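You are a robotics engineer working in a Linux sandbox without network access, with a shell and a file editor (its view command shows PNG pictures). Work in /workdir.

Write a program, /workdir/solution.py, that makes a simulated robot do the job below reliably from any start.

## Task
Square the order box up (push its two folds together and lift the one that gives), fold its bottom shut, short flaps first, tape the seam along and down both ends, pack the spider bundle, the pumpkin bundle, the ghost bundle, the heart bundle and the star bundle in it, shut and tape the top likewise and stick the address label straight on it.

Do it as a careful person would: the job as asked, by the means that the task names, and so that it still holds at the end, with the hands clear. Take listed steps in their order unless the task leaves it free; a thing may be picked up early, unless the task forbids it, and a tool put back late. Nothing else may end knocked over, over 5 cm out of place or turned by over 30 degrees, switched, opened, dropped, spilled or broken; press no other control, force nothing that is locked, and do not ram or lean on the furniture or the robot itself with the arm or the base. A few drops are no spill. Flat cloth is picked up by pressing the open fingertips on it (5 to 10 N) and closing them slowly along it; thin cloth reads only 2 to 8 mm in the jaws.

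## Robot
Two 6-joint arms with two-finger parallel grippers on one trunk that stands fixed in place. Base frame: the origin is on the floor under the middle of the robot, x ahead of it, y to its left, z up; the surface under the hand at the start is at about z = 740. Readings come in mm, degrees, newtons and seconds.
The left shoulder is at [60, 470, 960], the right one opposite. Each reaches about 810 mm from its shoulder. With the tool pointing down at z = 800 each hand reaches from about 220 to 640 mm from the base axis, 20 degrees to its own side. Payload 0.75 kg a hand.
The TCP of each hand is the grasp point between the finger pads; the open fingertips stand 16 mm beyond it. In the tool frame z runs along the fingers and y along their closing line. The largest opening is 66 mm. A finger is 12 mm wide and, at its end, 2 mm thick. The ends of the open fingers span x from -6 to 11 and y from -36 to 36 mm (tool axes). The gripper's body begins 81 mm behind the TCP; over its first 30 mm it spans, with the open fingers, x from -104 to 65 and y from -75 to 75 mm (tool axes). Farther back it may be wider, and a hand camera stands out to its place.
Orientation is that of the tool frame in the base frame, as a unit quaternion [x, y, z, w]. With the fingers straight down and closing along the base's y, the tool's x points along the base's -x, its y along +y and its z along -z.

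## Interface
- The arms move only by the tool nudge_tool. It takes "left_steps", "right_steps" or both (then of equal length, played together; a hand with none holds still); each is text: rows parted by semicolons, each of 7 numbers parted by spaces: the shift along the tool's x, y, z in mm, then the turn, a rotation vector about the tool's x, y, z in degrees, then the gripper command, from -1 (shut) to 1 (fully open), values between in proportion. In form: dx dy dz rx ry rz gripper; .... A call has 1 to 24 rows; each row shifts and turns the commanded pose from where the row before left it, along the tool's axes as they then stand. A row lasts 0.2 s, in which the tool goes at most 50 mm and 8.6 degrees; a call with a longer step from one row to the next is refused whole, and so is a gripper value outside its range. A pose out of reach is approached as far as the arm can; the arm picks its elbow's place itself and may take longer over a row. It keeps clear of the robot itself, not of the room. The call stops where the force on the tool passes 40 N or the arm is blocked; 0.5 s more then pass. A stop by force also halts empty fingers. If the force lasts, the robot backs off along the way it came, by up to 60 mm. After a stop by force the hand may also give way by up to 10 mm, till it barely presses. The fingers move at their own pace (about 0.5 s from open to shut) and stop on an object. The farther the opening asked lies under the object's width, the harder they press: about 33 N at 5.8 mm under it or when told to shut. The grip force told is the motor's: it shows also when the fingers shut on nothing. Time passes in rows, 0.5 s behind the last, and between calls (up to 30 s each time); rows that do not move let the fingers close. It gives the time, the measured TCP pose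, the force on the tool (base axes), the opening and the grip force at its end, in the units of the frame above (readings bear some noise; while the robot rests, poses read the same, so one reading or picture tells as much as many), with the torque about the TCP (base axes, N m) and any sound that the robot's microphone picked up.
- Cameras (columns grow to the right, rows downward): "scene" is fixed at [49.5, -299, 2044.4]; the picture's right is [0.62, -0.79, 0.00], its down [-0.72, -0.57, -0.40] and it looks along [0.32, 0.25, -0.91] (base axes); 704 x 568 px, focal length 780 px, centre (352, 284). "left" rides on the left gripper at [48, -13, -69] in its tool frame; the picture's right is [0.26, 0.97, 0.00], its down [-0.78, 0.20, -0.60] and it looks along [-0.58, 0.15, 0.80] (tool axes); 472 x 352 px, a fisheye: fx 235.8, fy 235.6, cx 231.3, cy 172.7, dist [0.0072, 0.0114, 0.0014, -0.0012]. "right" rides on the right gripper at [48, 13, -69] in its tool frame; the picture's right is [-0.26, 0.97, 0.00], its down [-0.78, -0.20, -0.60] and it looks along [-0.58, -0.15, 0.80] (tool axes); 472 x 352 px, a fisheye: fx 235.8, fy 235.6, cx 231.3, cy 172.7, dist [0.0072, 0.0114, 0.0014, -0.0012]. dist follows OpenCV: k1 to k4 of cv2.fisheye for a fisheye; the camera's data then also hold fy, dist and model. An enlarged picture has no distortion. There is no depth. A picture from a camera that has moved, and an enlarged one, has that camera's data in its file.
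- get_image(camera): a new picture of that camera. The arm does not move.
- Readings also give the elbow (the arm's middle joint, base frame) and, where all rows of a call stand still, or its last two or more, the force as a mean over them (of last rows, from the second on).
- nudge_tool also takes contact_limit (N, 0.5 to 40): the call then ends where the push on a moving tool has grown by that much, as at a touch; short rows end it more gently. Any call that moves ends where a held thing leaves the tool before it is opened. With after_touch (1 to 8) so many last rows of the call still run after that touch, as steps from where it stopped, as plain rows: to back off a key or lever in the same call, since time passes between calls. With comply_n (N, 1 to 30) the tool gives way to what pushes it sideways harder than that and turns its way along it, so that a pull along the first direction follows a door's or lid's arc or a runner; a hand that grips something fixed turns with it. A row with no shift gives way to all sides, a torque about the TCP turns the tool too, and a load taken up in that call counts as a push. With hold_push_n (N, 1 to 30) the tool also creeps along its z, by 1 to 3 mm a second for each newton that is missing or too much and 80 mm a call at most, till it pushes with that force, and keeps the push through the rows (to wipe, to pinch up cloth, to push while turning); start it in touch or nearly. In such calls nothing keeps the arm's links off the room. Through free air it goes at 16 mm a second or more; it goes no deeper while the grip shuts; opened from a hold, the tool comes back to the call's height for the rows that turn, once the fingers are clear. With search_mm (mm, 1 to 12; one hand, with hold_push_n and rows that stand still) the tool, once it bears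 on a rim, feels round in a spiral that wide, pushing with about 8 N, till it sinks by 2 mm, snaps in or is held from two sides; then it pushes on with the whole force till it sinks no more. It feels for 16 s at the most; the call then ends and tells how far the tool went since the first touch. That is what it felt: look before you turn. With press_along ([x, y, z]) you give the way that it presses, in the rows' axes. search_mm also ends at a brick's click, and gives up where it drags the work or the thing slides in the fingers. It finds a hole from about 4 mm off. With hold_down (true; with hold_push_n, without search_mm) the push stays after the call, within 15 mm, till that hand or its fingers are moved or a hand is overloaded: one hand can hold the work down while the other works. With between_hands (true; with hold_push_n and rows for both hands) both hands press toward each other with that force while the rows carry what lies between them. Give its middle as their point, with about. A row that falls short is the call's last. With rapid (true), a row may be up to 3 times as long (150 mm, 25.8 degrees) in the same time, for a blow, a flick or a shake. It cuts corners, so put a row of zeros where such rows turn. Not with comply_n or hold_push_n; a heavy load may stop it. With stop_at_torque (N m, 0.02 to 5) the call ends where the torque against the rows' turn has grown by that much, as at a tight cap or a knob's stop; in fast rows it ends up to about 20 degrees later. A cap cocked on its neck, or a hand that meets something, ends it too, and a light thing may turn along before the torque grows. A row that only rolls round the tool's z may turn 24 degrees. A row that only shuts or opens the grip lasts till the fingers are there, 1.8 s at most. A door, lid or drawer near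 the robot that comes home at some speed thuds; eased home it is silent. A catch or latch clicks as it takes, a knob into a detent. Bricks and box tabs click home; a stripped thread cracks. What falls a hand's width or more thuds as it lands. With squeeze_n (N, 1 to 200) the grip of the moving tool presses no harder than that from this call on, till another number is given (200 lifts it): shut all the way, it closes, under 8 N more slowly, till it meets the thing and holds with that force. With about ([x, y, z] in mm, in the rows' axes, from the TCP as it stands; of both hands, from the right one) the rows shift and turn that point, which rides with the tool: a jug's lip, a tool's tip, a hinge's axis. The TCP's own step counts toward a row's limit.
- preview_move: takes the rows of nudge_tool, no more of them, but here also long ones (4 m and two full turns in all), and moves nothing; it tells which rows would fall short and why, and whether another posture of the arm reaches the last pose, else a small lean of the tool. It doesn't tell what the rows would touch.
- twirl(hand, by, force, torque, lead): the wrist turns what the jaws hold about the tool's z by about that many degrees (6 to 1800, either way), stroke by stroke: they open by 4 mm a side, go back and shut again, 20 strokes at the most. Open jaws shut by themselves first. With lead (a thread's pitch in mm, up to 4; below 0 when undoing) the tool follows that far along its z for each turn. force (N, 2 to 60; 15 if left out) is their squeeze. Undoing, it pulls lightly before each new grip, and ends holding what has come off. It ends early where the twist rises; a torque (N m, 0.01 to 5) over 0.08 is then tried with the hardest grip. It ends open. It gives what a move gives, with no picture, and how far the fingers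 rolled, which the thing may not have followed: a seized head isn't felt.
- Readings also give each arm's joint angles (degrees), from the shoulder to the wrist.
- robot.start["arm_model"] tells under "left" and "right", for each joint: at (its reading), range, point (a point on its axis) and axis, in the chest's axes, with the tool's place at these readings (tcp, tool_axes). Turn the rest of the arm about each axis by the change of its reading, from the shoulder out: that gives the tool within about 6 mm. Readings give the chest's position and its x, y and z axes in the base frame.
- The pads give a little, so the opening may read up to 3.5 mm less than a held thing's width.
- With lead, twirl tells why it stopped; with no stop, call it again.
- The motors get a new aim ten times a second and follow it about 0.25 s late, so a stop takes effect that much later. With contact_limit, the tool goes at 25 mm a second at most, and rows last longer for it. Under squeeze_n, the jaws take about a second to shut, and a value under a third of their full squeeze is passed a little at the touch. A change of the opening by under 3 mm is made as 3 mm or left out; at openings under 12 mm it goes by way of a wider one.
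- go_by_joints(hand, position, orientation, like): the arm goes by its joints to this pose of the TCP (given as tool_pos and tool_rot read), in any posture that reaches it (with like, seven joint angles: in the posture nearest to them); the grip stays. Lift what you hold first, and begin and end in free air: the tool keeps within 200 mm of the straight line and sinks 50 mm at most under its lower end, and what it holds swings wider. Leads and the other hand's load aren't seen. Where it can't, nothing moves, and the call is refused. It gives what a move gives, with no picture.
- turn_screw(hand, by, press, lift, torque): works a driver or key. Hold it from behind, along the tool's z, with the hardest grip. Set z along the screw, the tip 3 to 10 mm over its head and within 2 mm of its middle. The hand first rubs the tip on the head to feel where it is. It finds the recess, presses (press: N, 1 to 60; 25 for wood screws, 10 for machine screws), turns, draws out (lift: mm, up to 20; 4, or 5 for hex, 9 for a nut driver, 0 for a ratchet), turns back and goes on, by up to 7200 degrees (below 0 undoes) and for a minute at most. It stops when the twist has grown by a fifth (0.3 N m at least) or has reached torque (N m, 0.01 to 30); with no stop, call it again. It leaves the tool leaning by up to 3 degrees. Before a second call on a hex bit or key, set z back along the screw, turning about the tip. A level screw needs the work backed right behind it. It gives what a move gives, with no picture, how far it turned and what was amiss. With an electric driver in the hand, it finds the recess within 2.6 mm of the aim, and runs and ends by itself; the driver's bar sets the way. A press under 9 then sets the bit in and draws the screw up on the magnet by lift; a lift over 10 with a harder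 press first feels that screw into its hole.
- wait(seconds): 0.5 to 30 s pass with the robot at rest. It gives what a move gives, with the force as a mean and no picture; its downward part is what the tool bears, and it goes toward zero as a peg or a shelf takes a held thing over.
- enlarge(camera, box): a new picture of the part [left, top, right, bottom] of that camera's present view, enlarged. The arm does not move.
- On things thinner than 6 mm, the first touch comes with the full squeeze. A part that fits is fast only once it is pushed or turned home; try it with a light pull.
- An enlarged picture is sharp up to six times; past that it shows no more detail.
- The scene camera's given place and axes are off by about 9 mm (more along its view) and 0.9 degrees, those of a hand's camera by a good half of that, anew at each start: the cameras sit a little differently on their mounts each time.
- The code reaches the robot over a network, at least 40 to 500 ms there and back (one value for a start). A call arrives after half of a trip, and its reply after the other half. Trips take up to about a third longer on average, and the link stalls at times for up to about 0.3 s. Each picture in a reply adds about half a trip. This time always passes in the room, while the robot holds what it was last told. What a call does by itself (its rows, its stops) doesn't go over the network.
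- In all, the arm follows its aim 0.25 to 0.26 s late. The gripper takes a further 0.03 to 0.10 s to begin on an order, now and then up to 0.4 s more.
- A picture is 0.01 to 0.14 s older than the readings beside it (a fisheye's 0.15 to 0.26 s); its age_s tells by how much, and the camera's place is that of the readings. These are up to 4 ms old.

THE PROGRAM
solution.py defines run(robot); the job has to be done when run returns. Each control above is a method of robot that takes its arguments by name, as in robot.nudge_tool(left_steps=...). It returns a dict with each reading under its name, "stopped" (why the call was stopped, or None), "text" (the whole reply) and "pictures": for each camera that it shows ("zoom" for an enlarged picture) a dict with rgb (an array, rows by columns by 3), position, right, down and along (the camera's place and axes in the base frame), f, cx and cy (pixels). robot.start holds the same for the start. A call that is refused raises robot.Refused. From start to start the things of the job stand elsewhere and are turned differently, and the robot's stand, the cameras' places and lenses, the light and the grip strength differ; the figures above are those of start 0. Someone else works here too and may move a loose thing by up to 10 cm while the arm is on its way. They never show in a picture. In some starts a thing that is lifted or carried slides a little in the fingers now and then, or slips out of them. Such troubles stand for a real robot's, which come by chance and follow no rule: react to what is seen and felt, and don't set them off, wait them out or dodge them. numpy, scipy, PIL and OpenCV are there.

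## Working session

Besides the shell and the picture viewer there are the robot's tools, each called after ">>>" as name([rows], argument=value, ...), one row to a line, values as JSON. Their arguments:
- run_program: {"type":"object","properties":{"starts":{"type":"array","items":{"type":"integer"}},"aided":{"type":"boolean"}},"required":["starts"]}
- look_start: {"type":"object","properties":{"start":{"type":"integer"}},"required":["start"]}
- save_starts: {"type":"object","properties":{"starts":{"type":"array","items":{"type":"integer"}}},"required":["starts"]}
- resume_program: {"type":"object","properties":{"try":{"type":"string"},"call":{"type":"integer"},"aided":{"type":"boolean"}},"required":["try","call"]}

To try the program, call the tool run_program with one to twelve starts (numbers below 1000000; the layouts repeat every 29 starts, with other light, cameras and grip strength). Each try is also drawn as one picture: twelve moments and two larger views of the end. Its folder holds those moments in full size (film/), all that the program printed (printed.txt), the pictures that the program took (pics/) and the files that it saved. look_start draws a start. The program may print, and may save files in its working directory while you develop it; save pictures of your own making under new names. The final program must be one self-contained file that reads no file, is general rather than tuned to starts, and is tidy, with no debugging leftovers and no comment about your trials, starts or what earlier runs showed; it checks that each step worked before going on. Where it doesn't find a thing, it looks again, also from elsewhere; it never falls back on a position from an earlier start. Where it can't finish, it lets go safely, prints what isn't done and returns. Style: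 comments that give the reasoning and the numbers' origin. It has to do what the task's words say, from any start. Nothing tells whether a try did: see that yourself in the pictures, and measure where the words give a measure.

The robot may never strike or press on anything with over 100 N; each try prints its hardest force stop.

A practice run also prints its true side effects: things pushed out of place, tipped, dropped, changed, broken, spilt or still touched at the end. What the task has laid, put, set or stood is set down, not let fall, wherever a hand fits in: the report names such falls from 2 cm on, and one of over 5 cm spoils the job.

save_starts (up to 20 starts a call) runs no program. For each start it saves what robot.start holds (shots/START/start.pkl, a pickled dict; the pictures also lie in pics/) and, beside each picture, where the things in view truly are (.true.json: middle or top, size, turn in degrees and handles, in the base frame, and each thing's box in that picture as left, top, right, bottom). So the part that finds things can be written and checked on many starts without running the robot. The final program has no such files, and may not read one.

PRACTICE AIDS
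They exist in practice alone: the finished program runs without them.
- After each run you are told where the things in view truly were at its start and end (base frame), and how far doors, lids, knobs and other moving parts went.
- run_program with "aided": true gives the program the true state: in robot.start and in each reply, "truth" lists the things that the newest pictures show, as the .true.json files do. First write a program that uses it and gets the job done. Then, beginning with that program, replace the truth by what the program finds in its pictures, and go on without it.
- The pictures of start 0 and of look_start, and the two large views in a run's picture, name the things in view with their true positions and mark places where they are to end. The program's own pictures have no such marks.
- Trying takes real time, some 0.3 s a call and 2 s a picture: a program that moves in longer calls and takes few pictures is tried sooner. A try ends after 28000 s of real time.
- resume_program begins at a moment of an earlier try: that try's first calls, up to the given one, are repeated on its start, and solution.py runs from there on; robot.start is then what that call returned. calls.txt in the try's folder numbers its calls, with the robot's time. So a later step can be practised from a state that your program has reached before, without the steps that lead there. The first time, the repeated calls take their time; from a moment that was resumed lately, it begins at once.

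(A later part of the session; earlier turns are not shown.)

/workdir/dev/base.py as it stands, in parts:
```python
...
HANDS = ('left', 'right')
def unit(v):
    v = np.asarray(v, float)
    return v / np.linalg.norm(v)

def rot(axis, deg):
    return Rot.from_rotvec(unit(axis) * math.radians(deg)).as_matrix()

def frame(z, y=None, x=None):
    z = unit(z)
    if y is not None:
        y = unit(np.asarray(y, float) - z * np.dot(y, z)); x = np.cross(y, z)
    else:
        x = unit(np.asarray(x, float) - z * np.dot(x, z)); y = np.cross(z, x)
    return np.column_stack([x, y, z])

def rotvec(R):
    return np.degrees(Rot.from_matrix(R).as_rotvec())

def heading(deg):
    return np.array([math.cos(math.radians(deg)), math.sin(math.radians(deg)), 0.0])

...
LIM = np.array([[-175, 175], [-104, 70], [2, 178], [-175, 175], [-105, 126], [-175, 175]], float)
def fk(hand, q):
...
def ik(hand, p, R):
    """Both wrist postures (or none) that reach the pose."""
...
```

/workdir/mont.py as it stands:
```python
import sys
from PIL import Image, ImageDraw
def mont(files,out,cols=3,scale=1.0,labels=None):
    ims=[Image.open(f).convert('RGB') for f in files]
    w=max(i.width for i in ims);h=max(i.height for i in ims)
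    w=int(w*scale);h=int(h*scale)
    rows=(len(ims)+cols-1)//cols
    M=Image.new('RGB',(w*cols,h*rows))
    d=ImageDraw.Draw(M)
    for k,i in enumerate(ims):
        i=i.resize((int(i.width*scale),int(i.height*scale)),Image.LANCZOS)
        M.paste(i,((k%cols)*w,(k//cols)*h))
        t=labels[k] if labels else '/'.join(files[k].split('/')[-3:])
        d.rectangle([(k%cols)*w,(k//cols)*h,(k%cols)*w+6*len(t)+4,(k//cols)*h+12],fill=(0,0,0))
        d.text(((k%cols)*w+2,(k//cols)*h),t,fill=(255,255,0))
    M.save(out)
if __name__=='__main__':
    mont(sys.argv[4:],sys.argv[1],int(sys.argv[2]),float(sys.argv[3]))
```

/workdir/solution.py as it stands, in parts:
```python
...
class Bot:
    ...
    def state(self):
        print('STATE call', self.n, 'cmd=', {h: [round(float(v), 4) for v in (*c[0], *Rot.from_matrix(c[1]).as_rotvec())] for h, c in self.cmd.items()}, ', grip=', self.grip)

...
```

View /workdir/v/a.png

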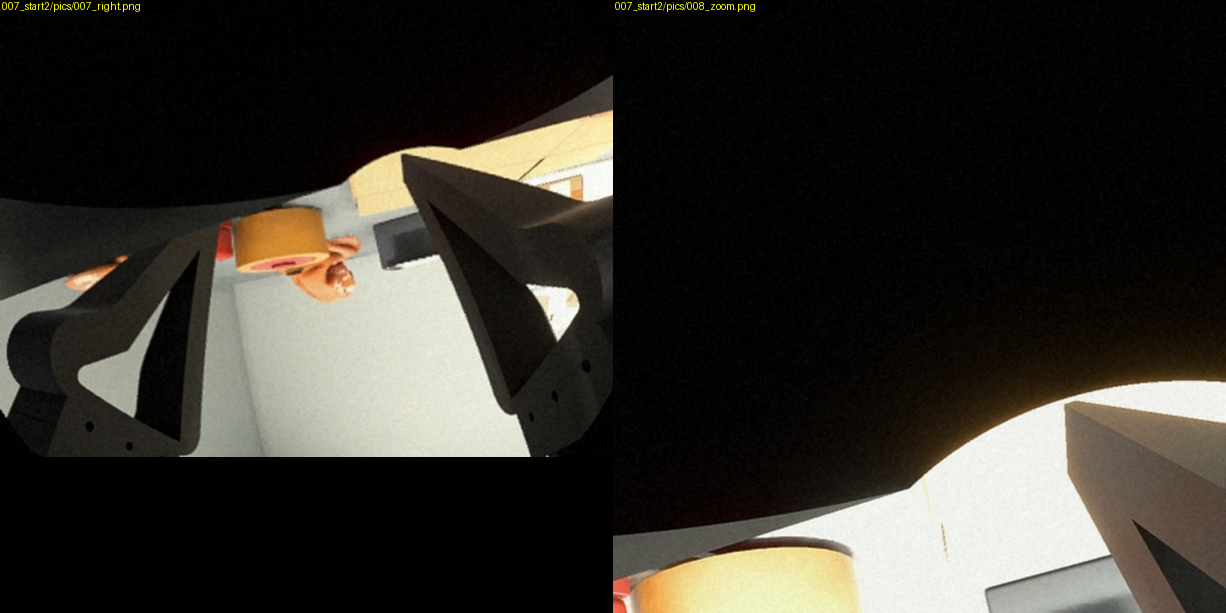

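```bash
cd /workdir; cat > dev/an_ident.py <<'E'
import sys; sys.path.insert(0,'dev')
from base import *
import pickle
np.set_printoptions(precision=2)
def jac(h,q):
    p,R,_,_=fk(h,q); J=np.zeros((6,6))
    for i in range(6):
        d=np.zeros(6); d[i]=0.01
        p2,R2,_,_=fk(h,q+d); J[:3,i]=(p2-p)/math.radians(0.01)/1000; J[3:,i]=rotvec(R2@R.T)/0.01
    return J
def grav(h,q):
    # dz/dq of elbow, wrist, tcp, d405
    def pts(q):
        p,R,e,w=fk(h,q); return np.array([e[2],w[2]-e[2],p[2]-w[2],R[2,0]*100])
    G=np.zeros((6,4))
    for i in range(6):
        d=np.zeros(6); d[i]=0.01
        G[i]=(pts(q+d)-pts(q))/math.radians(0.01)/1000
    return G
for run in ('008_start2','008_start14'):
    log=pickle.load(open(f'runs/{run}/ident.pkl','rb'))
    for h in HANDS:
        prev=None; E=[];D=[];K=[];T=[];G=[]
        for l in log:
            r=l['r']; q=np.delete(np.array(r[h+'_joint angles']),2)
            q=min(ik(h,np.array(r[h+'_tool_pos']),Rot.from_quat(r[h+'_tool_rot']).as_matrix()),key=lambda s:np.abs(s-q).sum())
            qc=min(ik(h,*l['cmd'][h]),key=lambda s:np.abs(s-q).sum())
            tau=jac(h,q).T@np.r_[r[h+'_wrist_force'],r[h+'_wrist_torque']]
            if prev is not None:
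                E.append(q-qc); D.append(qc-prev); K.append(l['kind']); T.append(tau); G.append(grav(h,q))
            prev=qc
        E,D,T,G=map(np.array,(E,D,T,G))
        print(run,h)
        for i in range(6):
            A=np.c_[np.ones(len(E)),T[:,i],G[:,i]]; co=np.linalg.lstsq(A,E[:,i],rcond=1e-3)[0]
            m=np.abs(D[:,i])>1.5
            B=np.c_[np.ones(len(E)),np.sign(D[:,i]),G[:,i]][m]; c2=np.linalg.lstsq(B,E[m,i],rcond=1e-3)[0]
            print(' j%d'%i,'mean %.2f sd %.2f'%(E[:,i].mean(),E[:,i].std()),'| tau:',co,'sd%.2f'%np.std(E[:,i]-A@co),'| sign:',c2,'sd%.2f'%np.std(E[m,i]-B@c2))
if 1:
    for k in range(16): print(K[k],D[k].round(1),E[k])
E
python3 dev/an_ident.py
```

```text
008_start2 left
 j0 mean 0.03 sd 0.20 | tau: [ 0.04  0.23 -0.    0.   -0.   -0.  ] sd0.18 | sign: [ 0.07 -0.13 -0.    0.    0.   -0.  ] sd0.15
 j1 mean 0.84 sd 0.85 | tau: [ 3.33  0.64  3.24  9.39 -3.64 -0.77] sd0.63 | sign: [ 0.61 -0.94 -3.5   0.32 -4.68 -3.82] sd0.16
 j2 mean 0.51 sd 0.52 | tau: [-1.12  0.33  0.   -5.07  1.21  3.68] sd0.26 | sign: [ 0.01 -0.37  0.   -1.61  2.92  4.17] sd0.38
 j3 mean -0.06 sd 0.43 | tau: [-0.07 -0.02  0.    0.   -3.84  0.01] sd0.37 | sign: [-0.01 -0.27  0.    0.   -3.2  -0.87] sd0.39
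 j4 mean 0.05 sd 0.31 | tau: [ 0.01 -0.14 -0.    0.   -2.81 -1.01] sd0.24 | sign: [-0.1  -0.17  0.    0.   -3.7  -0.37] sd0.21
 j5 mean 0.15 sd 0.44 | tau: [0.19 3.33 0.   0.   0.   0.39] sd0.43 | sign: [ 0.1  -0.42  0.    0.    0.    3.1 ] sd0.32
008_start2 right
 j0 mean -0.03 sd 0.19 | tau: [-0.03  0.16  0.    0.    0.   -0.  ] sd0.18 | sign: [-0.07 -0.13  0.    0.    0.   -0.  ] sd0.14
 j1 mean 0.95 sd 0.91 | tau: [ 2.67  0.12 -0.49  8.16 -8.26 -0.07] sd0.83 | sign: [-0.09 -1.02 -1.86 -2.98  2.53  5.17] sd0.39
 j2 mean 0.13 sd 0.62 | tau: [-0.86  0.39 -0.   -2.97 -0.97  2.14] sd0.32 | sign: [-1.11 -0.52  0.   -4.7   0.79  1.18] sd0.39
 j3 mean 0.27 sd 0.46 | tau: [ 0.16 -0.47  0.    0.   -5.47 -0.79] sd0.31 | sign: [ 0.2  -0.07  0.    0.   -7.09  0.49] sd0.35
 j4 mean 0.22 sd 0.46 | tau: [ 0.31 -0.18  0.   -0.   -1.19 -3.11] sd0.41 | sign: [ 0.28 -0.27  0.    0.   -0.06 -0.8 ] sd0.39
 j5 mean -0.18 sd 0.47 | tau: [-0.19 -3.54 -0.    0.   -0.    1.08] sd0.45 | sign: [-0.24 -0.3   0.    0.    0.    1.84] sd0.41
008_start14 left
 j0 mean 0.02 sd 0.21 | tau: [ 0.03  0.22 -0.    0.    0.   -0.  ] sd0.19 | sign: [ 0.07 -0.14 -0.    0.    0.   -0.  ] sd0.18
 j1 mean 0.76 sd 0.73 | tau: [ 2.89  0.29  4.53  6.54 -0.36 -0.74] sd0.61 | sign: [ 0.62 -0.85 -1.8  -0.01 -2.05 -2.54] sd0.15
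 j2 mean 0.59 sd 0.59 | tau: [-0.38  0.39 -0.   -2.5   0.03  2.22] sd0.28 | sign: [ 0.61 -0.47  0.   -0.11  3.52  2.92] sd0.42
 j3 mean -0.04 sd 0.45 | tau: [-0.02 -0.44 -0.    0.   -3.47 -1.34] sd0.40 | sign: [-0.01 -0.21  0.    0.   -2.31 -2.51] sd0.47
 j4 mean 0.05 sd 0.37 | tau: [ 0.08 -0.23  0.    0.   -2.   -1.25] sd0.30 | sign: [-0.11 -0.18 -0.    0.   -3.99 -0.46] sd0.32
 j5 mean 0.08 sd 0.47 | tau: [ 0.07 -4.82  0.    0.   -0.    0.67] sd0.45 | sign: [ 0.08 -0.29  0.    0.    0.    3.99] sd0.45
008_start14 right
 j0 mean -0.06 sd 0.17 | tau: [-0.06  0.04  0.    0.    0.   -0.  ] sd0.17 | sign: [-0.08 -0.11 -0.    0.    0.   -0.  ] sd0.13
 j1 mean 0.89 sd 0.88 | tau: [ 2.3  -0.1   0.53  6.43 -7.65 -0.48] sd0.79 | sign: [ 0.35 -1.01 -1.09 -1.24  1.99  5.48] sd0.36
 j2 mean 0.16 sd 0.60 | tau: [-1.46  0.37 -0.   -5.31  0.07  1.96] sd0.26 | sign: [-0.87 -0.57 -0.   -4.52  2.3  -0.58] sd0.25
 j3 mean 0.28 sd 0.52 | tau: [ 0.14 -0.29  0.    0.   -7.14  0.42] sd0.33 | sign: [ 0.2  -0.04 -0.    0.   -7.89  0.49] sd0.33
 j4 mean 0.20 sd 0.37 | tau: [ 0.25 -0.09  0.    0.   -1.81 -2.59] sd0.33 | sign: [ 0.25 -0.21  0.    0.   -1.46 -1.98] sd0.28
 j5 mean -0.22 sd 0.51 | tau: [-0.22 -1.65  0.    0.   -0.   -0.76] sd0.51 | sign: [-0.2  -0.39  0.    0.   -0.    1.72] sd0.41
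big [  5.7  -5.9  24.  -31.  -31.2  15.2] [-0.22  1.9  -0.59  0.67  0.64 -0.35]
wait [0. 0. 0. 0. 0. 0.] [-0.1   1.79 -0.28  0.22  0.4  -0.21]
small [ 0.3 -0.6  0.7 -0.1  0.1  0.4] [-0.17  1.77 -0.28  0.22  0.24 -0.24]
big [ -19.    -0.8  -12.5   37.3   28.7 -109.9] [ 0.12 -0.05  0.76 -0.15 -0.18  0.22]
small [-0.1  0.6 -0.9 -0.   0.3 -0. ] [ 0.05  0.02  0.67 -0.12  0.09  0.16]
big [ -3.1  -9.4  14.8  16.6 -29.   96.3] [-0.18  1.55 -0.23 -0.    0.48 -0.34]
small [ 1.7  1.9 -2.7 -1.   0.1  2.4] [ 0.04 -0.1   0.84 -0.21  0.16  0.17]
big [ 18.2   7.6   0.5 -66.5  -0.7 -28. ] [-0.05 -0.02 -0.23  0.72  0.32  0.05]
small [-0.5 -0.5  0.7 -0.  -0.4 -0.3] [ 0.2   0.52 -0.12  0.51  0.13  0.04]
big [ -6.8  33.6 -53.   55.8  22.8  44.3] [ 0.    0.11  0.95 -0.31  0.14 -0.27]
wait [0. 0. 0. 0. 0. 0.] [ 0.02  0.23  0.67 -0.24  0.19 -0.11]
small [-0.5  0.9 -0.5  0.1 -0.3 -0.7] [ 0.06  0.25  0.77 -0.21  0.44  0.27]
big [ -7.  -14.1   4.1  -8.7   7.2  -6.7] [ 0.05  2.39  0.04  0.29 -0.24  0.16]
small [ 1.  -0.4  0.7 -0.2 -0.3  1. ] [-0.39  2.39 -0.01  0.4   0.14 -0.4 ]
big [  -5.6  -20.1   45.7   32.3  -33.9 -126.6] [ 0.17  1.66 -0.26 -0.65  0.18  0.72]
small [ 0.3 -0.7  0.1 -0.4  0.3  0.8] [-0.17  1.82 -0.15 -0.12  0.08  0.05]
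```

```bash
cd /workdir
cat > dev/bot1.py <<'E'
import re
BAND = np.array([0.13, 0.92, 0.5, 0.2, 0.2, 0.35])
SAG = np.array([0.0, 0.85, 0.3, 0.0, 0.1, 0.0])
DOWN = frame(-Z, y=Y)

def margin(q):
    return float(np.min(np.minimum(q - LIM[:, 0], LIM[:, 1] - q)))

def between(a, b, t):
    v = Rot.from_matrix(a[1].T @ b[1]).as_rotvec()
    return a[0] + (np.asarray(b[0], float) - a[0]) * t, a[1] @ Rot.from_rotvec(v * t).as_matrix()

def tip(p, R, g=None):
    return (np.asarray(p, float) - 16 * R[:, 2], R) + (() if g is None else (g,))

class Unreachable(Exception):
    pass

class Arm:
    def __init__(self, name, reply):
        self.name = name
        self.read(reply)
        self.grip = float(np.clip(self.width / 33 - 1, -1, 1))
        self.aim = (self.p, self.R)
        self.aim_q = self.q.copy()
        self.lead = np.zeros(6)
        self.sag = SAG.copy()
        self.cmd = fk(name, self.q - self.sag)[:2]

    def read(self, r):
        n = self.name
        self.p = np.array(r[n + '_tool_pos'], float)
        self.R = Rot.from_quat(r[n + '_tool_rot']).as_matrix()
        self.force = np.array(r[n + '_wrist_force'], float)
        self.torque = np.array(r[n + '_wrist_torque'], float)
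        self.width = r[n + '_width']
        self.q = np.delete(np.array(r[n + '_joint angles'], float), 2)
        sols = ik(n, self.p, self.R)
        if sols and abs(self.q[4]) > 8:
            self.q = min(sols, key=lambda s: np.abs(s - self.q).sum())

    def solve(self, p, R, near):
        sols = ik(self.name, p, R)
        if not sols:
            raise Unreachable(f'{self.name} hand cannot reach {np.round(p)}')
        q = min(sols, key=lambda s: np.abs(s - near).sum())
        if margin(q) < 1.5:
            raise Unreachable(f'{self.name} joint limit at {np.round(p)} {q.round()}')
        return q

class Bot:
    def __init__(self, robot):
        self.robot = robot
        r = robot.start if 'left_tool_pos' in robot.start else robot.wait(seconds=0.5)
        self.arm = {h: Arm(h, r) for h in HANDS}
        self.L, self.R = self.arm['left'], self.arm['right']
        self.r = r
        self.n = 0

    def take(self, r):
        self.r = r
        self.n += 1
        for a in self.arm.values():
            a.read(r)
        for line in r['text'].split('\n'):
            if not re.match(r'(time|left_|right_|chest|left joints|right joints|stopped)', line): print('   !!', line[:230])
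        return r

    def move(self, left=None, right=None, **kw):
        return self.through(left=left and [left], right=right and [right], **kw)

    def through(self, left=None, right=None, step=30, turn=6.5, hold=0, free=True, **kw):
        goals = {h: g for h, g in (('left', left), ('right', right)) if g is not None}
        paths = {h: [] for h in goals}
        at = {h: (*self.arm[h].aim, self.arm[h].grip) for h in goals}
        for i in range(len(next(iter(goals.values())))):
            n = 1
            for h, gs in goals.items():
                n = max(n, math.ceil(np.linalg.norm(gs[i][0] - at[h][0]) / step), math.ceil(np.linalg.norm(rotvec(at[h][1].T @ gs[i][1])) / turn))
            for h, gs in goals.items():
                g = gs[i][2] if len(gs[i]) > 2 else at[h][2]
                paths[h] += [(*between(at[h], gs[i], k / n), g) for k in range(1, n + 1)]
                at[h] = paths[h][-1]
        for h in goals:
            paths[h] += [at[h]] * hold
        r = self.play(paths, **kw)
        if free and not r['stopped']:
            for h in goals:
                a = self.arm[h]
                if abs(a.q[4]) > 8:
                    a.sag = a.sag + 0.8 * np.clip(a.q - a.aim_q, -3, 3)
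        return r

    def play(self, paths, **kw):
        plan = {}
        for h, path in paths.items():
            a = self.arm[h]
            q, lead, plan[h] = a.aim_q, a.lead, []
            for p, R, g in path:
                q1 = a.solve(p, R, q)
                lead = np.clip(lead + 8 * (q1 - q), -BAND, BAND)
                q = q1
                plan[h].append(dict(aim=(p, R), q=q, lead=lead, cmd=fk(h, q + lead - a.sag)[:2], grip=g))
        rows = {h: [] for h in plan}
        at = {h: self.arm[h].cmd for h in plan}
        for k in range(len(next(iter(plan.values())))):
            n = max(max(math.ceil(np.linalg.norm(plan[h][k]['cmd'][0] - at[h][0]) / 49), math.ceil(np.linalg.norm(rotvec(at[h][1].T @ plan[h][k]['cmd'][1])) / 8.4), 1) for h in plan)
            for h in plan:
                rows[h] += [dict(plan[h][k], cmd=between(at[h], plan[h][k]['cmd'], j / n)) for j in range(1, n + 1)]
                at[h] = plan[h][k]['cmd']
        total = len(next(iter(rows.values())))
        for i in range(0, total, 24):
            args, begin = {}, {h: self.arm[h].cmd for h in rows}
            for h in rows:
                a, text = self.arm[h], []
                for row in rows[h][i:i + 24]:
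                    (p0, R0), (p, R) = a.cmd, row['cmd']
                    text.append(' '.join('%.3f' % v for v in (*(R0.T @ (p - p0)), *rotvec(R0.T @ R), row['grip'])))
                    a.cmd, a.aim, a.aim_q, a.lead, a.grip = row['cmd'], row['aim'], row['q'], row['lead'], row['grip']
                args[h + '_steps'] = '; '.join(text)
            r = self.take(self.robot.nudge_tool(**args, **kw))
            if r['stopped']:
                k = int(re.search(r'row (\d+)', r['stopped']).group(1)) - 1
                for h in rows:
                    a = self.arm[h]
                    a.cmd = (a.p, a.R)
                    if "row's line" in r['stopped']:
                        s, e = begin[h] if k == 0 else rows[h][i + k - 1]['cmd'], rows[h][i + k]['cmd']
                        d = e[0] - s[0]
                        t = np.dot(a.p - s[0], d) / max(np.dot(d, d), 1e-6)
                        a.cmd = (s[0] + t * d, between(s, e, np.clip(t, 0, 1))[1])
                    else:
                        print('   STOP', r['stopped'])
                    a.aim, a.aim_q, a.lead = (a.p, a.R), a.q.copy(), np.clip(a.sag, -BAND, BAND)
                break
        return r

    def settle(self, *hands, tol=1.5, n=3):
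        for _ in range(n):
            todo = [h for h in hands if np.linalg.norm(self.arm[h].p - self.arm[h].aim[0]) > tol]
            if not todo: break
            goals = {}
            for h in todo:
                a = self.arm[h]
                goals[h] = a.aim
                lead = np.clip(a.lead + 8 * (a.aim_q - a.q), -BAND, BAND)
                a.lead = lead
            self.move(**goals)

    # ---- development aids
    def show(self, tag, *hands):
        for h in hands or HANDS:
            a = self.arm[h]
            print(self.n, tag, h[0], 'p', a.p, 'err', a.p - a.aim[0], rotvec(a.R @ a.aim[1].T), 'F', a.force, 'w', a.width, 'q', a.q.round().astype(int), (self.r['stopped'] or '')[:16])

    def pic(self, cam='scene', box=None):
        self.n += 1
        r = self.robot.enlarge(camera=cam, box=box) if box else self.robot.get_image(camera=cam)
        self.truth = {t['name']: t for t in r.get('truth', [])}
        return next(iter(r['pictures'].values()))

    def parts(self, tag=''):
        s = []
        for n, t in self.truth.items():
            if n.startswith('order box ') and 'now' in t: s.append('%s=%.1f' % (''.join(w[0] for w in n.split()[2:3 if 'wall' in n else 4]), t['now']))
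            elif n in ('order box', 'red tape gun') or 'tape' in n: s.append('%s %s yaw %s tilt %s' % (n, t['centre'], t['yaw'], t['tilt']))
        print('   ', self.n, tag, '; '.join(sorted(s)))

    def save(self, tag, **extra):
        import pickle
        pickle.dump((self.arm, self.n, extra), open(f'state_{tag}.pkl', 'wb'))
        print('STATE', tag, 'call', self.n)

    def load(self, path):
        import pickle
        self.arm, self.n, extra = pickle.load(open(path, 'rb'))
        self.L, self.R = self.arm['left'], self.arm['right']
        return extra

def box_truth(robot):
    t={x['name']:x for x in robot.start['truth']}['order box inside']
    u=heading(t['yaw']); v=np.cross(Z,u); c=np.array(t['top'])+40*v; c[2]=740
    return c,u,v
E
python3 - <<'E'
import re
s=open('/workdir/dev/bot1.py').read()
s=s.replace("pickle.dump((self.arm, self.n, extra)","pickle.dump(({h: vars(a) for h, a in self.arm.items()}, self.n, extra)")
s=s.replace("""        self.arm, self.n, extra = pickle.load(open(path, 'rb'))
        self.L, self.R = self.arm['left'], self.arm['right']
""","""        arms, self.n, extra = pickle.load(open(path, 'rb')) if isinstance(path, str) else pickle.loads(path)
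        for h in HANDS: vars(self.arm[h]).update(arms[h])
""")
open('/workdir/dev/bot1.py','w').write(s)
E
cat > dev/e2.py <<'E'
def run(robot):
    import os
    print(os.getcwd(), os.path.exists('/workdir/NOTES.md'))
    b=Bot(robot)
    c,u,v=box_truth(robot)
    L=c-110*u; Rr=c+260*u
    def RLf(t): return rot(v,-t)@frame(-Z,x=u)
    def RRf(t): return rot(v,t)@frame(-Z,x=u)
    tl,tr=15,0
    b.move(left=tip(L-20*u+70*Z,RLf(tl),0.5),right=tip(Rr+20*u+70*Z,RRf(tr),0.5)); b.show('above')
    b.move(left=tip(L-20*u+15*Z,RLf(tl)),right=tip(Rr+20*u+15*Z,RRf(tr))); b.show('above')
    b.pic('right'); b.pic('left')
    for z in (8,4,0,-4):
        b.move(left=tip(L-20*u+z*Z,RLf(tl)),right=tip(Rr+20*u+z*Z,RRf(tr)),free=False); b.show('z%d'%z)
    b.save('down')
    zl=b.L.p[2]-756; zr=b.R.p[2]-756
    for inn in (0,15,30,45,60):
        b.move(left=tip(L+(inn*0.3-10)*u+zl*Z,RLf(tl)),right=tip(Rr+(6-inn)*u+zr*Z,RRf(tr)),step=4,free=False); b.show('in %d'%inn)
        if inn>=20: b.pic('scene'); b.parts()
        if b.r['stopped']: break
    b.pic('left'); b.pic('right')
    for up in (15,30):
        b.move(right=(b.R.aim[0]+15*Z,b.R.aim[1]),step=4,free=False); b.show('up')
        b.pic('scene'); b.parts()
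E
cat dev/base.py dev/bot1.py dev/e2.py > solution.py
```

```text
(no output)
```

>>> run_program(starts=[2], aided=true)

```text
start 2: the program ran to its end; ended at 22 s after 20 calls; force stops 1, the hardest at 40 N; side effects: order carton is still touched; picture: runs/009_start2/film.png
truly, at the start (base frame, mm): order box middle [449.0, -92.0, 742.0], turned -102.0 degrees; spider bundle middle [346.0, 327.0, 769.0], turned 8.0 degrees; order box inside top [410.0, -84.0, 818.0], turned -102.0 degrees; pumpkin bundle middle [311.0, 230.0, 769.0], turned 8.0 degrees; ghost bundle middle [404.0, 242.0, 769.0], turned 8.0 degrees; heart bundle middle [323.0, 136.0, 769.0], turned 8.0 degrees; star bundle middle [417.0, 148.0, 769.0], turned 8.0 degrees; address label middle [649.0, -312.0, 815.0], turned -86.0 degrees; order picking board middle [358.0, 233.0, 747.0], turned 8.0 degrees; order box front bottom flap middle [367.0, -75.0, 742.0], turned to 0.0 degrees (shut 90.0, open 0.0); order box left bottom flap middle [377.0, -42.0, 748.0], turned to 0.0 degrees (shut 90.0, open 0.0); order box back bottom flap middle [336.0, -222.0, 751.0], turned to 0.0 degrees (shut 90.0, open 0.0); order box left wall middle [456.0, -58.0, 748.0], turned to 2.0 degrees (shut 90.0, open 0.0); dust cap middle [535.0, 360.0, 760.0], turned -90.0 degrees; order box back wall middle [418.0, -239.0, 751.0], turned to 178.0 degrees (shut 90.0, open 0.0); spacer ring middle [535.0, 430.0, 764.0], turned -90.0 degrees
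truly, at the end (base frame, mm): order box middle [460.0, -83.0, 742.0], turned -104.0 degrees; spider bundle middle [346.0, 327.0, 769.0], turned 8.0 degrees; order box inside top [421.0, -73.0, 818.0], turned -104.0 degrees; pumpkin bundle middle [311.0, 230.0, 769.0], turned 8.0 degrees; ghost bundle middle [404.0, 242.0, 769.0], turned 8.0 degrees; heart bundle middle [323.0, 136.0, 769.0], turned 8.0 degrees; star bundle middle [417.0, 148.0, 769.0], turned 8.0 degrees; address label middle [649.0, -312.0, 815.0], turned -86.0 degrees; order box left wall middle [468.0, -49.0, 748.0], turned to 2.0 degrees (shut 90.0, open 0.0); order box right wall middle [415.0, -263.0, 744.0], turned to 2.0 degrees (shut 90.0, open 0.0); order box right top flap middle [493.0, -282.0, 744.0], turned to -0.0 degrees (shut 90.0, open 0.0); order box left top flap middle [546.0, -68.0, 748.0], turned to 0.0 degrees (shut 90.0, open 0.0); order box back wall middle [424.0, -228.0, 751.0], turned to 178.0 degrees (shut 90.0, open 0.0); order box left bottom flap middle [390.0, -30.0, 748.0], turned to 0.0 degrees (shut 90.0, open 0.0); order box right bottom flap middle [338.0, -244.0, 744.0], turned to -0.0 degrees (shut 90.0, open 0.0); red tape gun middle [438.0, -473.0, 769.0], turned 10.0 degrees
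truly, parts that move: order box front bottom flap turns from 90 (shut) to 0 (open) degrees: 0 at the start, 0 to 0 on the way, 0 at the end; order box left bottom flap turns from 90 (shut) to 0 (open) degrees: 0 at the start, 0 to 0 on the way, 0 at the end; order box back bottom flap turns from 90 (shut) to 0 (open) degrees: 0 at the start, 0 to 0 on the way, 0 at the end; order box left wall turns from 90 (shut) to 0 (open) degrees: 2 at the start, 2 to 2 on the way, 2 at the end; order box back wall turns from 90 (shut) to 0 (open) degrees: 178 at the start, 178 to 178 on the way, 178 at the end; order box left top flap turns from 90 (shut) to 0 (open) degrees: 0 at the start, 0 to 0 on the way, 0 at the end; order box back top flap turns from 90 (shut) to 0 (open) degrees: 0 at the start, 0 to 0 on the way, 0 at the end; order box right wall turns from 90 (shut) to 0 (open) degrees: 2 at the start, 2 to 2 on the way, 2 at the end
.6  756.5] err [ 2.5 -1.1  0.7] [-0.  -0.3 -0.5] F [-3.7 -1.9  1.2] w 50.0 q [ 19  26 120   0  34 -58] 
10 in 15 l p [483.7  31.4 758.3] err [9.7 6.7 0.8] [ 0.3 -0.7  0.5] F [-6.  12.3  4.6] w 50.0 q [ 42  63  44  13  65 116] 
10 in 15 r p [ 398.3 -347.1  756.2] err [ 1.4 -9.3  0.4] [-0.6  0.2 -0.6] F [ -6.9 -11.4   4.9] w 49.8 q [ 20  27 118  -1  36 -56] 
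11 in 30 l p [489.9  35.  758.3] err [16.8 14.7  0.8] [ 0.9 -1.2  0.5] F [-4.4 16.7  7.2] w 50.0 q [ 42  64  43  13  66 116] 
11 in 30 r p [ 402.  -342.9  756.3] err [  1.9 -19.7   0.5] [-1.6  0.7 -1.4] F [ -9.9 -21.7   9.9] w 49.8 q [ 21  28 116  -2  37 -54] 
    12  b=178.0; bt=0.0; l=2.0; lb=0.0; lt=0.0; order box [456.0, -85.0, 742.0] yaw -103.0 tilt 0; r=2.0; rb=-0.0; red tape gun [438.0, -473.0, 769.0] yaw 10.0 tilt 0
   !! stops so far: 1, the hardest at 40 N
   STOP stopped in row 4 (right hand): the force on the tool passed its limit at 40 N (the readings are from after the stop); the commanded pose is now the measured one
   STOP stopped in row 4 (right hand): the force on the tool passed its limit at 40 N (the readings are from after the stop); the commanded pose is now the measured one
13 in 45 l p [495.5  37.7 758.4] err [0. 0. 0.] [0. 0. 0.] F [ 7.1 -3.2  3.9] w 50.0 q [ 41  65  41  12  67 116] stopped in row 4
13 in 45 r p [ 404.7 -340.3  756.3] err [0. 0. 0.] [0. 0. 0.] F [-2.3  1.4  8.9] w 48.8 q [ 22  28 115  -3  39 -52] stopped in row 4
    14  b=178.0; bt=0.0; l=2.0; lb=0.0; lt=0.0; order box [460.0, -83.0, 742.0] yaw -104.0 tilt 0; r=2.0; rb=-0.0; red tape gun [438.0, -473.0, 769.0] yaw 10.0 tilt 0
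   !! stops so far: 1, the hardest at 40 N
17 up l p [495.6  37.6 758.6] err [ 0.1 -0.1  0.2] [0. 0. 0.] F [ 5.3 -3.5  2.7] w 50.0 q [ 41  65  41  12  67 116] 
17 up r p [ 407.2 -339.5  774.8] err [2.5 0.8 3.5] [ 0.2 -0.8 -0.1] F [ 1.   0.4 -2.6] w 50.0 q [ 22  25 115  -3  41 -52] 
    18  b=178.0; l=2.0; lb=0.0; lt=0.0; order box [460.0, -83.0, 742.0] yaw -104.0 tilt 0; r=2.0; rb=-0.0; red tape gun [438.0, -473.0, 769.0] yaw 10.0 tilt 0; rt=-0.0
   !! stops so far: 1, the hardest at 40 N
19 up l p [495.5  37.6 758.6] err [ 0.  -0.1  0.2] [0. 0. 0.] F [ 4.3 -3.1  2.8] w 50.0 q [ 41  65  41  12  67 116] 
19 up r p [ 410.2 -338.1  791.8] err [5.5 2.2 5.5] [ 0.2 -0.8 -0.1] F [-0.1 -0.3 -2.8] w 50.0 q [ 22  23 114  -3  44 -52] 
    20  b=178.0; l=2.0; lb=0.0; lt=0.0; order box [460.0, -83.0, 742.0] yaw -104.0 tilt 0; r=2.0; rb=-0.0; red tape gun [438.0, -473.0, 769.0] yaw 10.0 tilt 0; rt=-0.0
```

```bash
cd /workdir; head -16 runs/009_start2/printed.txt | cut -c1-170; ls runs/009_start2/pics/*.png | xargs -n1 basename | tr '\n' ' '; python3 mont.py v/a.png 2 1.4 $(ls runs/009_start2/pics/*{left,right}.png | grep -v 000_ | sort)
```

```text
/workdir/runs/009_start2 True
1 above l p [474.2  41.2 821.3] err [-2.8  2.3 -4.2] [ 0.6  0.4 -0.1] F [-7.   5.3  0.9] w 50.0 q [ 42  55  49  14  70 116] 
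1 above r p [ 389.2 -365.6  825.9] err [-1.7  0.6 -0.1] [ 0.2  0.1 -0.1] F [0.4 1.4 2. ] w 50.0 q [ 17  14 120   0  46 -61] 
2 above l p [474.2  39.2 768.4] err [-2.8  0.3 -2.1] [-0.   0.3 -0.3] F [ 1.2 -2.   0.9] w 50.0 q [ 42  59  50  15  64 114] 
2 above r p [ 390.2 -366.6  769.3] err [-0.7 -0.4 -1.7] [ 0.2 -0.   0.1] F [1.2 0.7 1.5] w 50.0 q [ 17  23 122   0  35 -61] 
5 z8 l p [475.6  39.  761.4] err [-1.4  0.1 -2.1] [-0.1 -0.  -0.1] F [0.1 0.3 2. ] w 50.0 q [ 42  60  50  15  63 114] 
5 z8 r p [ 389.1 -367.1  762.6] err [-1.8 -0.9 -1.4] [0.  0.2 0.1] F [-1.1 -0.2  2. ] w 50.0 q [ 17  24 122   0  34 -61] 
6 z4 l p [475.1  39.6 758. ] err [-1.9  0.7 -1.5] [ 0.2  0.2 -0.1] F [-6.7  6.   3.3] w 50.0 q [ 42  60  50  15  63 114] 
6 z4 r p [ 389.4 -367.   759.2] err [-1.5 -0.8 -0.8] [0.  0.2 0.1] F [-0.2  1.2  1.1] w 50.0 q [ 17  24 122   0  34 -61] 
7 z0 l p [477.6  38.2 758.2] err [ 0.6 -0.7  2.7] [-0.2 -0.1 -0.3] F [-6.6  6.8  7.8] w 50.8 q [ 42  61  49  15  63 113] 
7 z0 r p [ 388.9 -367.3  756.2] err [-2.  -1.1  0.2] [-0.1  0.3  0.1] F [-3.  -1.   5.6] w 49.8 q [ 17  25 122   0  34 -61] 
8 z-4 l p [479.5  36.9 758. ] err [ 2.5 -2.   6.5] [-0.4 -0.1 -0.3] F [-8.5  8.1  9.5] w 51.2 q [ 42  61  48  15  63 113] 
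8 z-4 r p [ 389.2 -367.5  755.8] err [-1.7 -1.3  3.8] [-0.2  0.3  0.1] F [-11.   -3.2  17.4] w 48.6 q [ 17  25 122   0  34 -61] 
STATE down call 8
9 in 0 l p [482.   32.9 758.4] err [7.1 3.8 0.9] [-0.1 -0.3  0.7] F [-6.3  9.2  4.5] w 50.0 q [ 42  63  46  14  64 115] 
9 in 0 r p [ 396.3 -353.6  756.5] err [ 2.5 -1.1  0.7] [-0.  -0.3 -0.5] F [-3.7 -1.9  1.2] w 50.0 q [ 19  26 120   0  34 -58] 
000_left.png 000_right.png 000_scene.png 003_right.png 004_left.png 014_scene.png 016_scene.png 017_left.png 018_right.png 020_scene.png 022_scene.png 
```

View /workdir/v/a.png

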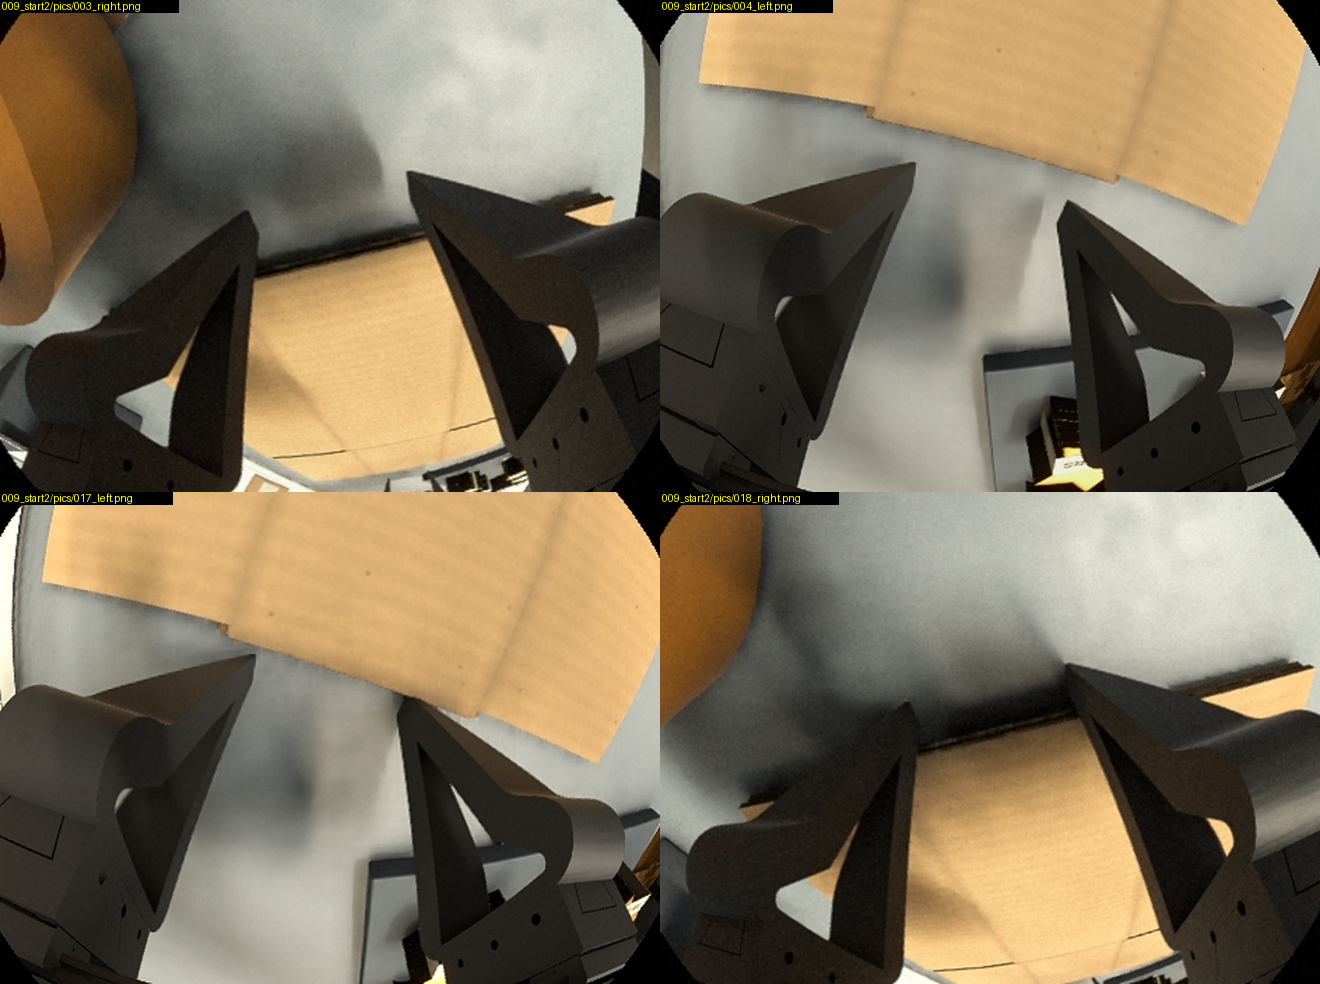

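```bash
cd /workdir; python3 - <<'E'
s=open('dev/bot1.py').read()
s=s.replace("DOWN = frame(-Z, y=Y)","""DOWN = frame(-Z, y=Y)
STIFF = np.array([150.0, 265.0, 170.0, 70.0, 40.0, 12.0])   # N m / rad
NOF = np.zeros(3)

def jac(h, q):
    p, R, _, _ = fk(h, q)
    J = np.zeros((6, 6))
    for i in range(6):
        p2, R2, _, _ = fk(h, q + 0.01 * np.eye(6)[i])
        J[:3, i] = (p2 - p) / math.radians(0.01) / 1000
        J[3:, i] = rotvec(R2 @ R.T) / 0.01
    return J

def give(h, q, F, R):
    if not np.any(F): return np.zeros(6)
    return np.degrees(jac(h, q).T @ np.r_[F, np.cross(0.014 * R[:, 2], F)] / STIFF)
""")
s=s.replace("def tip(p, R, g=None):\n    return (np.asarray(p, float) - 16 * R[:, 2], R) + (() if g is None else (g,))","def tip(p, R, g=None, F=NOF):\n    return (np.asarray(p, float) - 16 * R[:, 2], R, g, np.asarray(F, float))")
s=s.replace("        self.sag = SAG.copy()\n","        self.sag = SAG.copy()\n        self.push = NOF\n")
s=s.replace("(*self.arm[h].aim, self.arm[h].grip) for h in goals}","(*self.arm[h].aim, self.arm[h].grip, self.arm[h].push) for h in goals}")
s=s.replace("""                g = gs[i][2] if len(gs[i]) > 2 else at[h][2]
                paths[h] += [(*between(at[h], gs[i], k / n), g) for k in range(1, n + 1)]""","""                g = gs[i][2] if len(gs[i]) > 2 and gs[i][2] is not None else at[h][2]
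                F = gs[i][3] if len(gs[i]) > 3 else NOF
                paths[h] += [(*between(at[h], gs[i], k / n), g, at[h][3] + (F - at[h][3]) * k / n) for k in range(1, n + 1)]""")
s=s.replace("""                n = max(n, math.ceil(np.linalg.norm(gs[i][0] - at[h][0]) / step)""","""                n = max(n, math.ceil(np.linalg.norm((gs[i][3] if len(gs[i]) > 3 else NOF) - at[h][3]) / 5))
                n = max(n, math.ceil(np.linalg.norm(gs[i][0] - at[h][0]) / step)""")
s=s.replace("for p, R, g in path:","for p, R, g, F in path:")
s=s.replace("cmd=fk(h, q + lead - a.sag)[:2], grip=g)","cmd=fk(h, q + lead - a.sag + give(h, q, F, R))[:2], grip=g, push=F)")
s=s.replace("row['lead'], row['grip']\n","row['lead'], row['grip']\n                    a.push = row['push']\n")
s=s.replace("                    a.cmd = (a.p, a.R)\n","                    a.cmd, a.push = (a.p, a.R), NOF\n")
s=s.replace("""        for line in r['text']""","""        LOG.append({h: dict(vars(a)) for h, a in self.arm.items()} | {'stopped': r['stopped']})
        for line in r['text']""")
s=s.replace("class Unreachable","LOG = []\n\nclass Unreachable")
s=s.replace("left joints|right joints|stopped)","left joints|right joints|stopped|stops so)")
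s+='''
def run(robot):
    import pickle
    try:
        main(robot)
    finally:
        pickle.dump(LOG, open('log.pkl', 'wb'))

def box_now(b):
    t=b.truth['order box inside']
    u=heading(t['yaw']); v=np.cross(Z,u); c=np.array(t['top'])+40*v; c[2]=740
    if 'order box' in b.truth: c[:2]=b.truth['order box']['centre'][:2]
    return c,u,v
'''
open('dev/bot1.py','w').write(s)
E
cat > dev/e2.py <<'E'
def main(robot):
    b=Bot(robot)
    c,u,v=box_truth(robot)
    def RLf(t): return rot(v,-t)@frame(-Z,y=-u)
    def RRf(t): return rot(v,t)@frame(-Z,y=-u)
    RL,RR=RLf(30),RRf(26)
    L=c-110*u; Rr=c+260*u
    b.move(left=tip(L-15*u+90*Z,RL,-1),right=tip(Rr+15*u+90*Z,RR,-1)); b.show('above')
    b.move(left=tip(L-15*u+15*Z,RL),right=tip(Rr+15*u+15*Z,RR)); b.show('above')
    b.move(left=tip(L-15*u,RL,F=-8*Z),right=tip(Rr+15*u,RR,F=-8*Z),free=False,step=5); b.show('touch')
    zl=b.L.p[2]-b.L.aim[0][2]; zr=b.R.p[2]-b.R.aim[0][2]
    for hl,hr in ((1.3,6.5),(0.5,5),(2.5,8),(1.3,3.5)):
        L=c-110*u+(zl+hl)*Z; Rr=c+260*u+(zr+hr)*Z
        b.move(left=tip(L-12*u+5*Z,RL),right=tip(Rr+12*u+5*Z,RR),step=5)
        b.move(left=tip(L-7*u,RL),right=tip(Rr+7*u,RR),step=4); b.settle('left','right',tol=0.7)
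        b.move(left=tip(L,RL,F=4*u),right=tip(Rr,RR,F=-4*u),step=3,free=False); b.show('contact')
        b.move(left=tip(L,RL,F=28*u),right=tip(Rr,RR,F=-28*u),step=3,free=False); b.show('load')
        b.pic('left',[150,40,380,200]); b.pic('right',[100,40,330,200]); 
        b.move(left=tip(L,RL,F=28*u),right=tip(Rr+25*Z,RR,F=-28*u),step=4,free=False); b.show('lift')
        b.pic('scene'); b.parts('%s %s'%(hl,hr))
        if b.truth.get('order box left wall',{'now':2})['now']>4: break
        b.move(left=tip(L,RL,F=4*u),right=tip(Rr,RR,F=-4*u),step=4,free=False)
        b.move(left=tip(L-12*u+5*Z,RL),right=tip(Rr+12*u+5*Z,RR),step=5)
        b.pic('scene'); c,u,v=box_now(b)
E
cat dev/base.py dev/bot1.py dev/e2.py > solution.py
```

```text
(no output)
```

>>> run_program(starts=[2], aided=true)

```text
start 2: the program ran to its end; ended at 18 s after 14 calls; force stops 0; side effects: order carton is still touched; order carton right is still touched; order carton back is still touched; order carton left is still touched; picture: runs/010_start2/film.png
truly, at the start (base frame, mm): order box middle [449.0, -92.0, 742.0], turned -102.0 degrees; spider bundle middle [346.0, 327.0, 769.0], turned 8.0 degrees; order box inside top [410.0, -84.0, 818.0], turned -102.0 degrees; pumpkin bundle middle [311.0, 230.0, 769.0], turned 8.0 degrees; ghost bundle middle [404.0, 242.0, 769.0], turned 8.0 degrees; heart bundle middle [323.0, 136.0, 769.0], turned 8.0 degrees; star bundle middle [417.0, 148.0, 769.0], turned 8.0 degrees; address label middle [649.0, -312.0, 815.0], turned -86.0 degrees; order picking board middle [358.0, 233.0, 747.0], turned 8.0 degrees; order box front bottom flap middle [367.0, -75.0, 742.0], turned to 0.0 degrees (shut 90.0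, open 0.0); order box left bottom flap middle [377.0, -42.0, 748.0], turned to 0.0 degrees (shut 90.0, open 0.0); order box back bottom flap middle [336.0, -222.0, 751.0], turned to 0.0 degrees (shut 90.0, open 0.0); order box left wall middle [456.0, -58.0, 748.0], turned to 2.0 degrees (shut 90.0, open 0.0); dust cap middle [535.0, 360.0, 760.0], turned -90.0 degrees; order box back wall middle [418.0, -239.0, 751.0], turned to 178.0 degrees (shut 90.0, open 0.0); spacer ring middle [535.0, 430.0, 764.0], turned -90.0 degrees
truly, at the end (base frame, mm): order box middle [460.0, -86.0, 743.0], turned -106.0 degrees; spider bundle middle [346.0, 327.0, 769.0], turned 8.0 degrees; order box inside top [422.0, -77.0, 820.0], turned -106.0 degrees; pumpkin bundle middle [311.0, 230.0, 769.0], turned 8.0 degrees; ghost bundle middle [404.0, 242.0, 769.0], turned 8.0 degrees; heart bundle middle [323.0, 136.0, 769.0], turned 8.0 degrees; star bundle middle [417.0, 148.0, 769.0], turned 8.0 degrees; address label middle [649.0, -312.0, 815.0], turned -86.0 degrees; order box left wall middle [470.0, -50.0, 767.0], turned to 14.7 degrees (shut 90.0, open 0.0); order box right wall middle [411.0, -263.0, 760.0], turned to 14.7 degrees (shut 90.0, open 0.0); order box left bottom flap middle [393.0, -28.0, 767.0], turned to 0.0 degrees (shut 90.0, open 0.0); order box left top flap middle [547.0, -71.0, 767.0], turned to 0.0 degrees (shut 90.0, open 0.0); order box back wall middle [421.0, -226.0, 783.0], turned to 165.3 degrees (shut 90.0, open 0.0); order box right bottom flap middle [334.0, -241.0, 760.0], turned to -0.0 degrees (shut 90.0, open 0.0); order box back top flap middle [502.0, -249.0, 783.0], turned to 0.0 degrees (shut 90.0, open 0.0); red tape gun middle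 [438.0, -473.0, 769.0], turned 10.0 degrees
truly, parts that move: order box front bottom flap turns from 90 (shut) to 0 (open) degrees: 0 at the start, 0 to 0 on the way, 0 at the end; order box left bottom flap turns from 90 (shut) to 0 (open) degrees: 0 at the start, 0 to 0 on the way, 0 at the end; order box back bottom flap turns from 90 (shut) to 0 (open) degrees: 0 at the start, 0 to 0 on the way, 0 at the end; order box left wall turns from 90 (shut) to 0 (open) degrees: 2 at the start, 2 to 14.7 on the way, 14.7 at the end; order box back wall turns from 90 (shut) to 0 (open) degrees: 178 at the start, 165.3 to 178 on the way, 165.3 at the end; order box left top flap turns from 90 (shut) to 0 (open) degrees: 0 at the start, 0 to 0 on the way, 0 at the end; order box back top flap turns from 90 (shut) to 0 (open) degrees: 0 at the start, 0 to 0 on the way, 0 at the end; order box front top flap turns from 90 (shut) to 0 (open) degrees: 0 at the start, 0 to 0 on the way, 0 at the end
1 above l p [475.1  40.5 839.9] err [-1.7  2.7 -4. ] [ 0.5  0.1 -0.2] F [-6.8  4.1  0.9] w 0.0 q [37 49 60 31 61 13] 
1 above r p [ 388.6 -367.9  844.5] err [-1.9  0.3  0.1] [-0.5 -0.2  0.2] F [0.4 0.9 2.2] w 0.0 q [  3   9 128  39  42 -14] 
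2 above l p [475.7  39.1 767.3] err [-1.1  1.3 -1.6] [-0.2  0.4  0. ] F [-4.2  2.4  1.4] w 0.0 q [37 56 61 34 54  7] 
2 above r p [ 390.  -368.7  768.2] err [-0.5 -0.5 -1.2] [ 0.2  0.1 -0.1] F [1.3 0.4 1.5] w 0.0 q [  3  23 129  53  32 -32] 
3 touch l p [476.4  40.4 757. ] err [-0.4  2.6  3.1] [ 0.3  0.4 -0. ] F [-14.9  14.2  21. ] w 0.0 q [37 58 60 34 54  7] 
3 touch r p [ 389.4 -370.5  751.9] err [-1.1 -2.3 -2.5] [-0.3  0.2  0.2] F [-8.9 -4.1 12.3] w 0.0 q [  3  26 129  56  31 -36] 
9 contact l p [476.5  24.  760.1] err [2.8 0.9 1.8] [ 0.2 -0.4  0.3] F [-6.1 12.8  2.7] w 0.0 q [39 59 57 33 54 10] 
9 contact r p [ 393.9 -354.6  758.8] err [ 0.3 -1.1  0.4] [ 0.2  0.1 -0.6] F [-3.9 -7.6  2.9] w 0.0 q [  5  25 128  56  30 -32] 
10 load l p [490.1  29.9 762.4] err [16.4  6.8  4.1] [-0.3 -1.4  1.3] F [ 4.8 29.9  1.3] w 0.0 q [38 59 56 33 54  9] 
10 load r p [ 394.2 -345.5  763.5] err [0.6 8.  5.1] [1.9 1.2 0.3] F [ -7.6 -26.1   2.2] w 0.0 q [  6  25 127  55  33 -31] 
13 lift l p [492.1  30.  763.5] err [18.4  6.9  5.2] [-1.1 -1.1  2. ] F [ 4.2 26.3  0.6] w 0.0 q [37 59 56 34 54  9] 
13 lift r p [ 389.9 -340.7  790. ] err [-3.7 12.8  6.6] [2.  1.3 1. ] F [ -1.4 -19.3  -0.1] w 0.0 q [  7  20 128  51  36 -25] 
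    14 1.3 6.5 b=165.3; bt=0.0; l=14.7; lb=0.0; lt=0.0; order box [460.0, -86.0, 743.0] yaw -106.0 tilt 1; r=14.7; rb=-0.0; red tape gun [438.0, -473.0, 769.0] yaw 10.0 tilt 0
```

```bash
cd /workdir
python3 - <<'E'
s=open('dev/bot1.py').read()
s=s.replace("| {'stopped': r['stopped']})","| {'stopped': r['stopped'], 'n': self.n})")
s=s.replace("    def load(self, path):","""    def resume(self, run, n):
        import pickle
        log = pickle.load(open(f'/workdir/runs/{run}/log.pkl', 'rb'))
        log = [e for e in log if e.get('n', 0) <= n]
        LOG[:] = log
        for h in HANDS: vars(self.arm[h]).update(log[-1][h])
        self.n = n + self.n

    def load(self, path):""")
s=s.replace("        self.r = r\n        self.n = 0\n","        self.r = r\n        self.n = 0 if r is robot.start else 1\n")
open('dev/bot1.py','w').write(s)
E
cat > dev/e2.py <<'E'
def main(robot):
    b=Bot(robot); b.resume('010_start2',14)
    b.pic('scene'); c,u,v=box_now(b)
    RL=b.L.aim[1]; RR=b.R.aim[1]
    L=b.L.p+16*b.L.R[:,2]; 
    def arc(th): 
        t=math.radians(th); return c+(110+150*math.cos(t))*u+(3.5+150*math.sin(t))*Z
    for th in (20,30,45,60,70):
        t=math.radians(th)
        d=unit(arc(th)-L)
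        b.move(left=tip(L,RL,F=5*u),right=tip(arc(th),RR,F=-5*d),step=6,free=False); b.show('arc %d'%th)
        b.pic('scene'); b.parts()
    b.move(right=(b.R.aim[0]+70*u+20*Z,RR),step=8)
    b.pic('scene'); b.parts()
    b.take(robot.wait(seconds=10))
    b.pic('scene'); b.parts()
E
cat dev/base.py dev/bot1.py dev/e2.py > solution.py; python3 mont.py v/a.png 2 1 runs/010_start2/pics/*zoom.png
```

```text
(no output)
```

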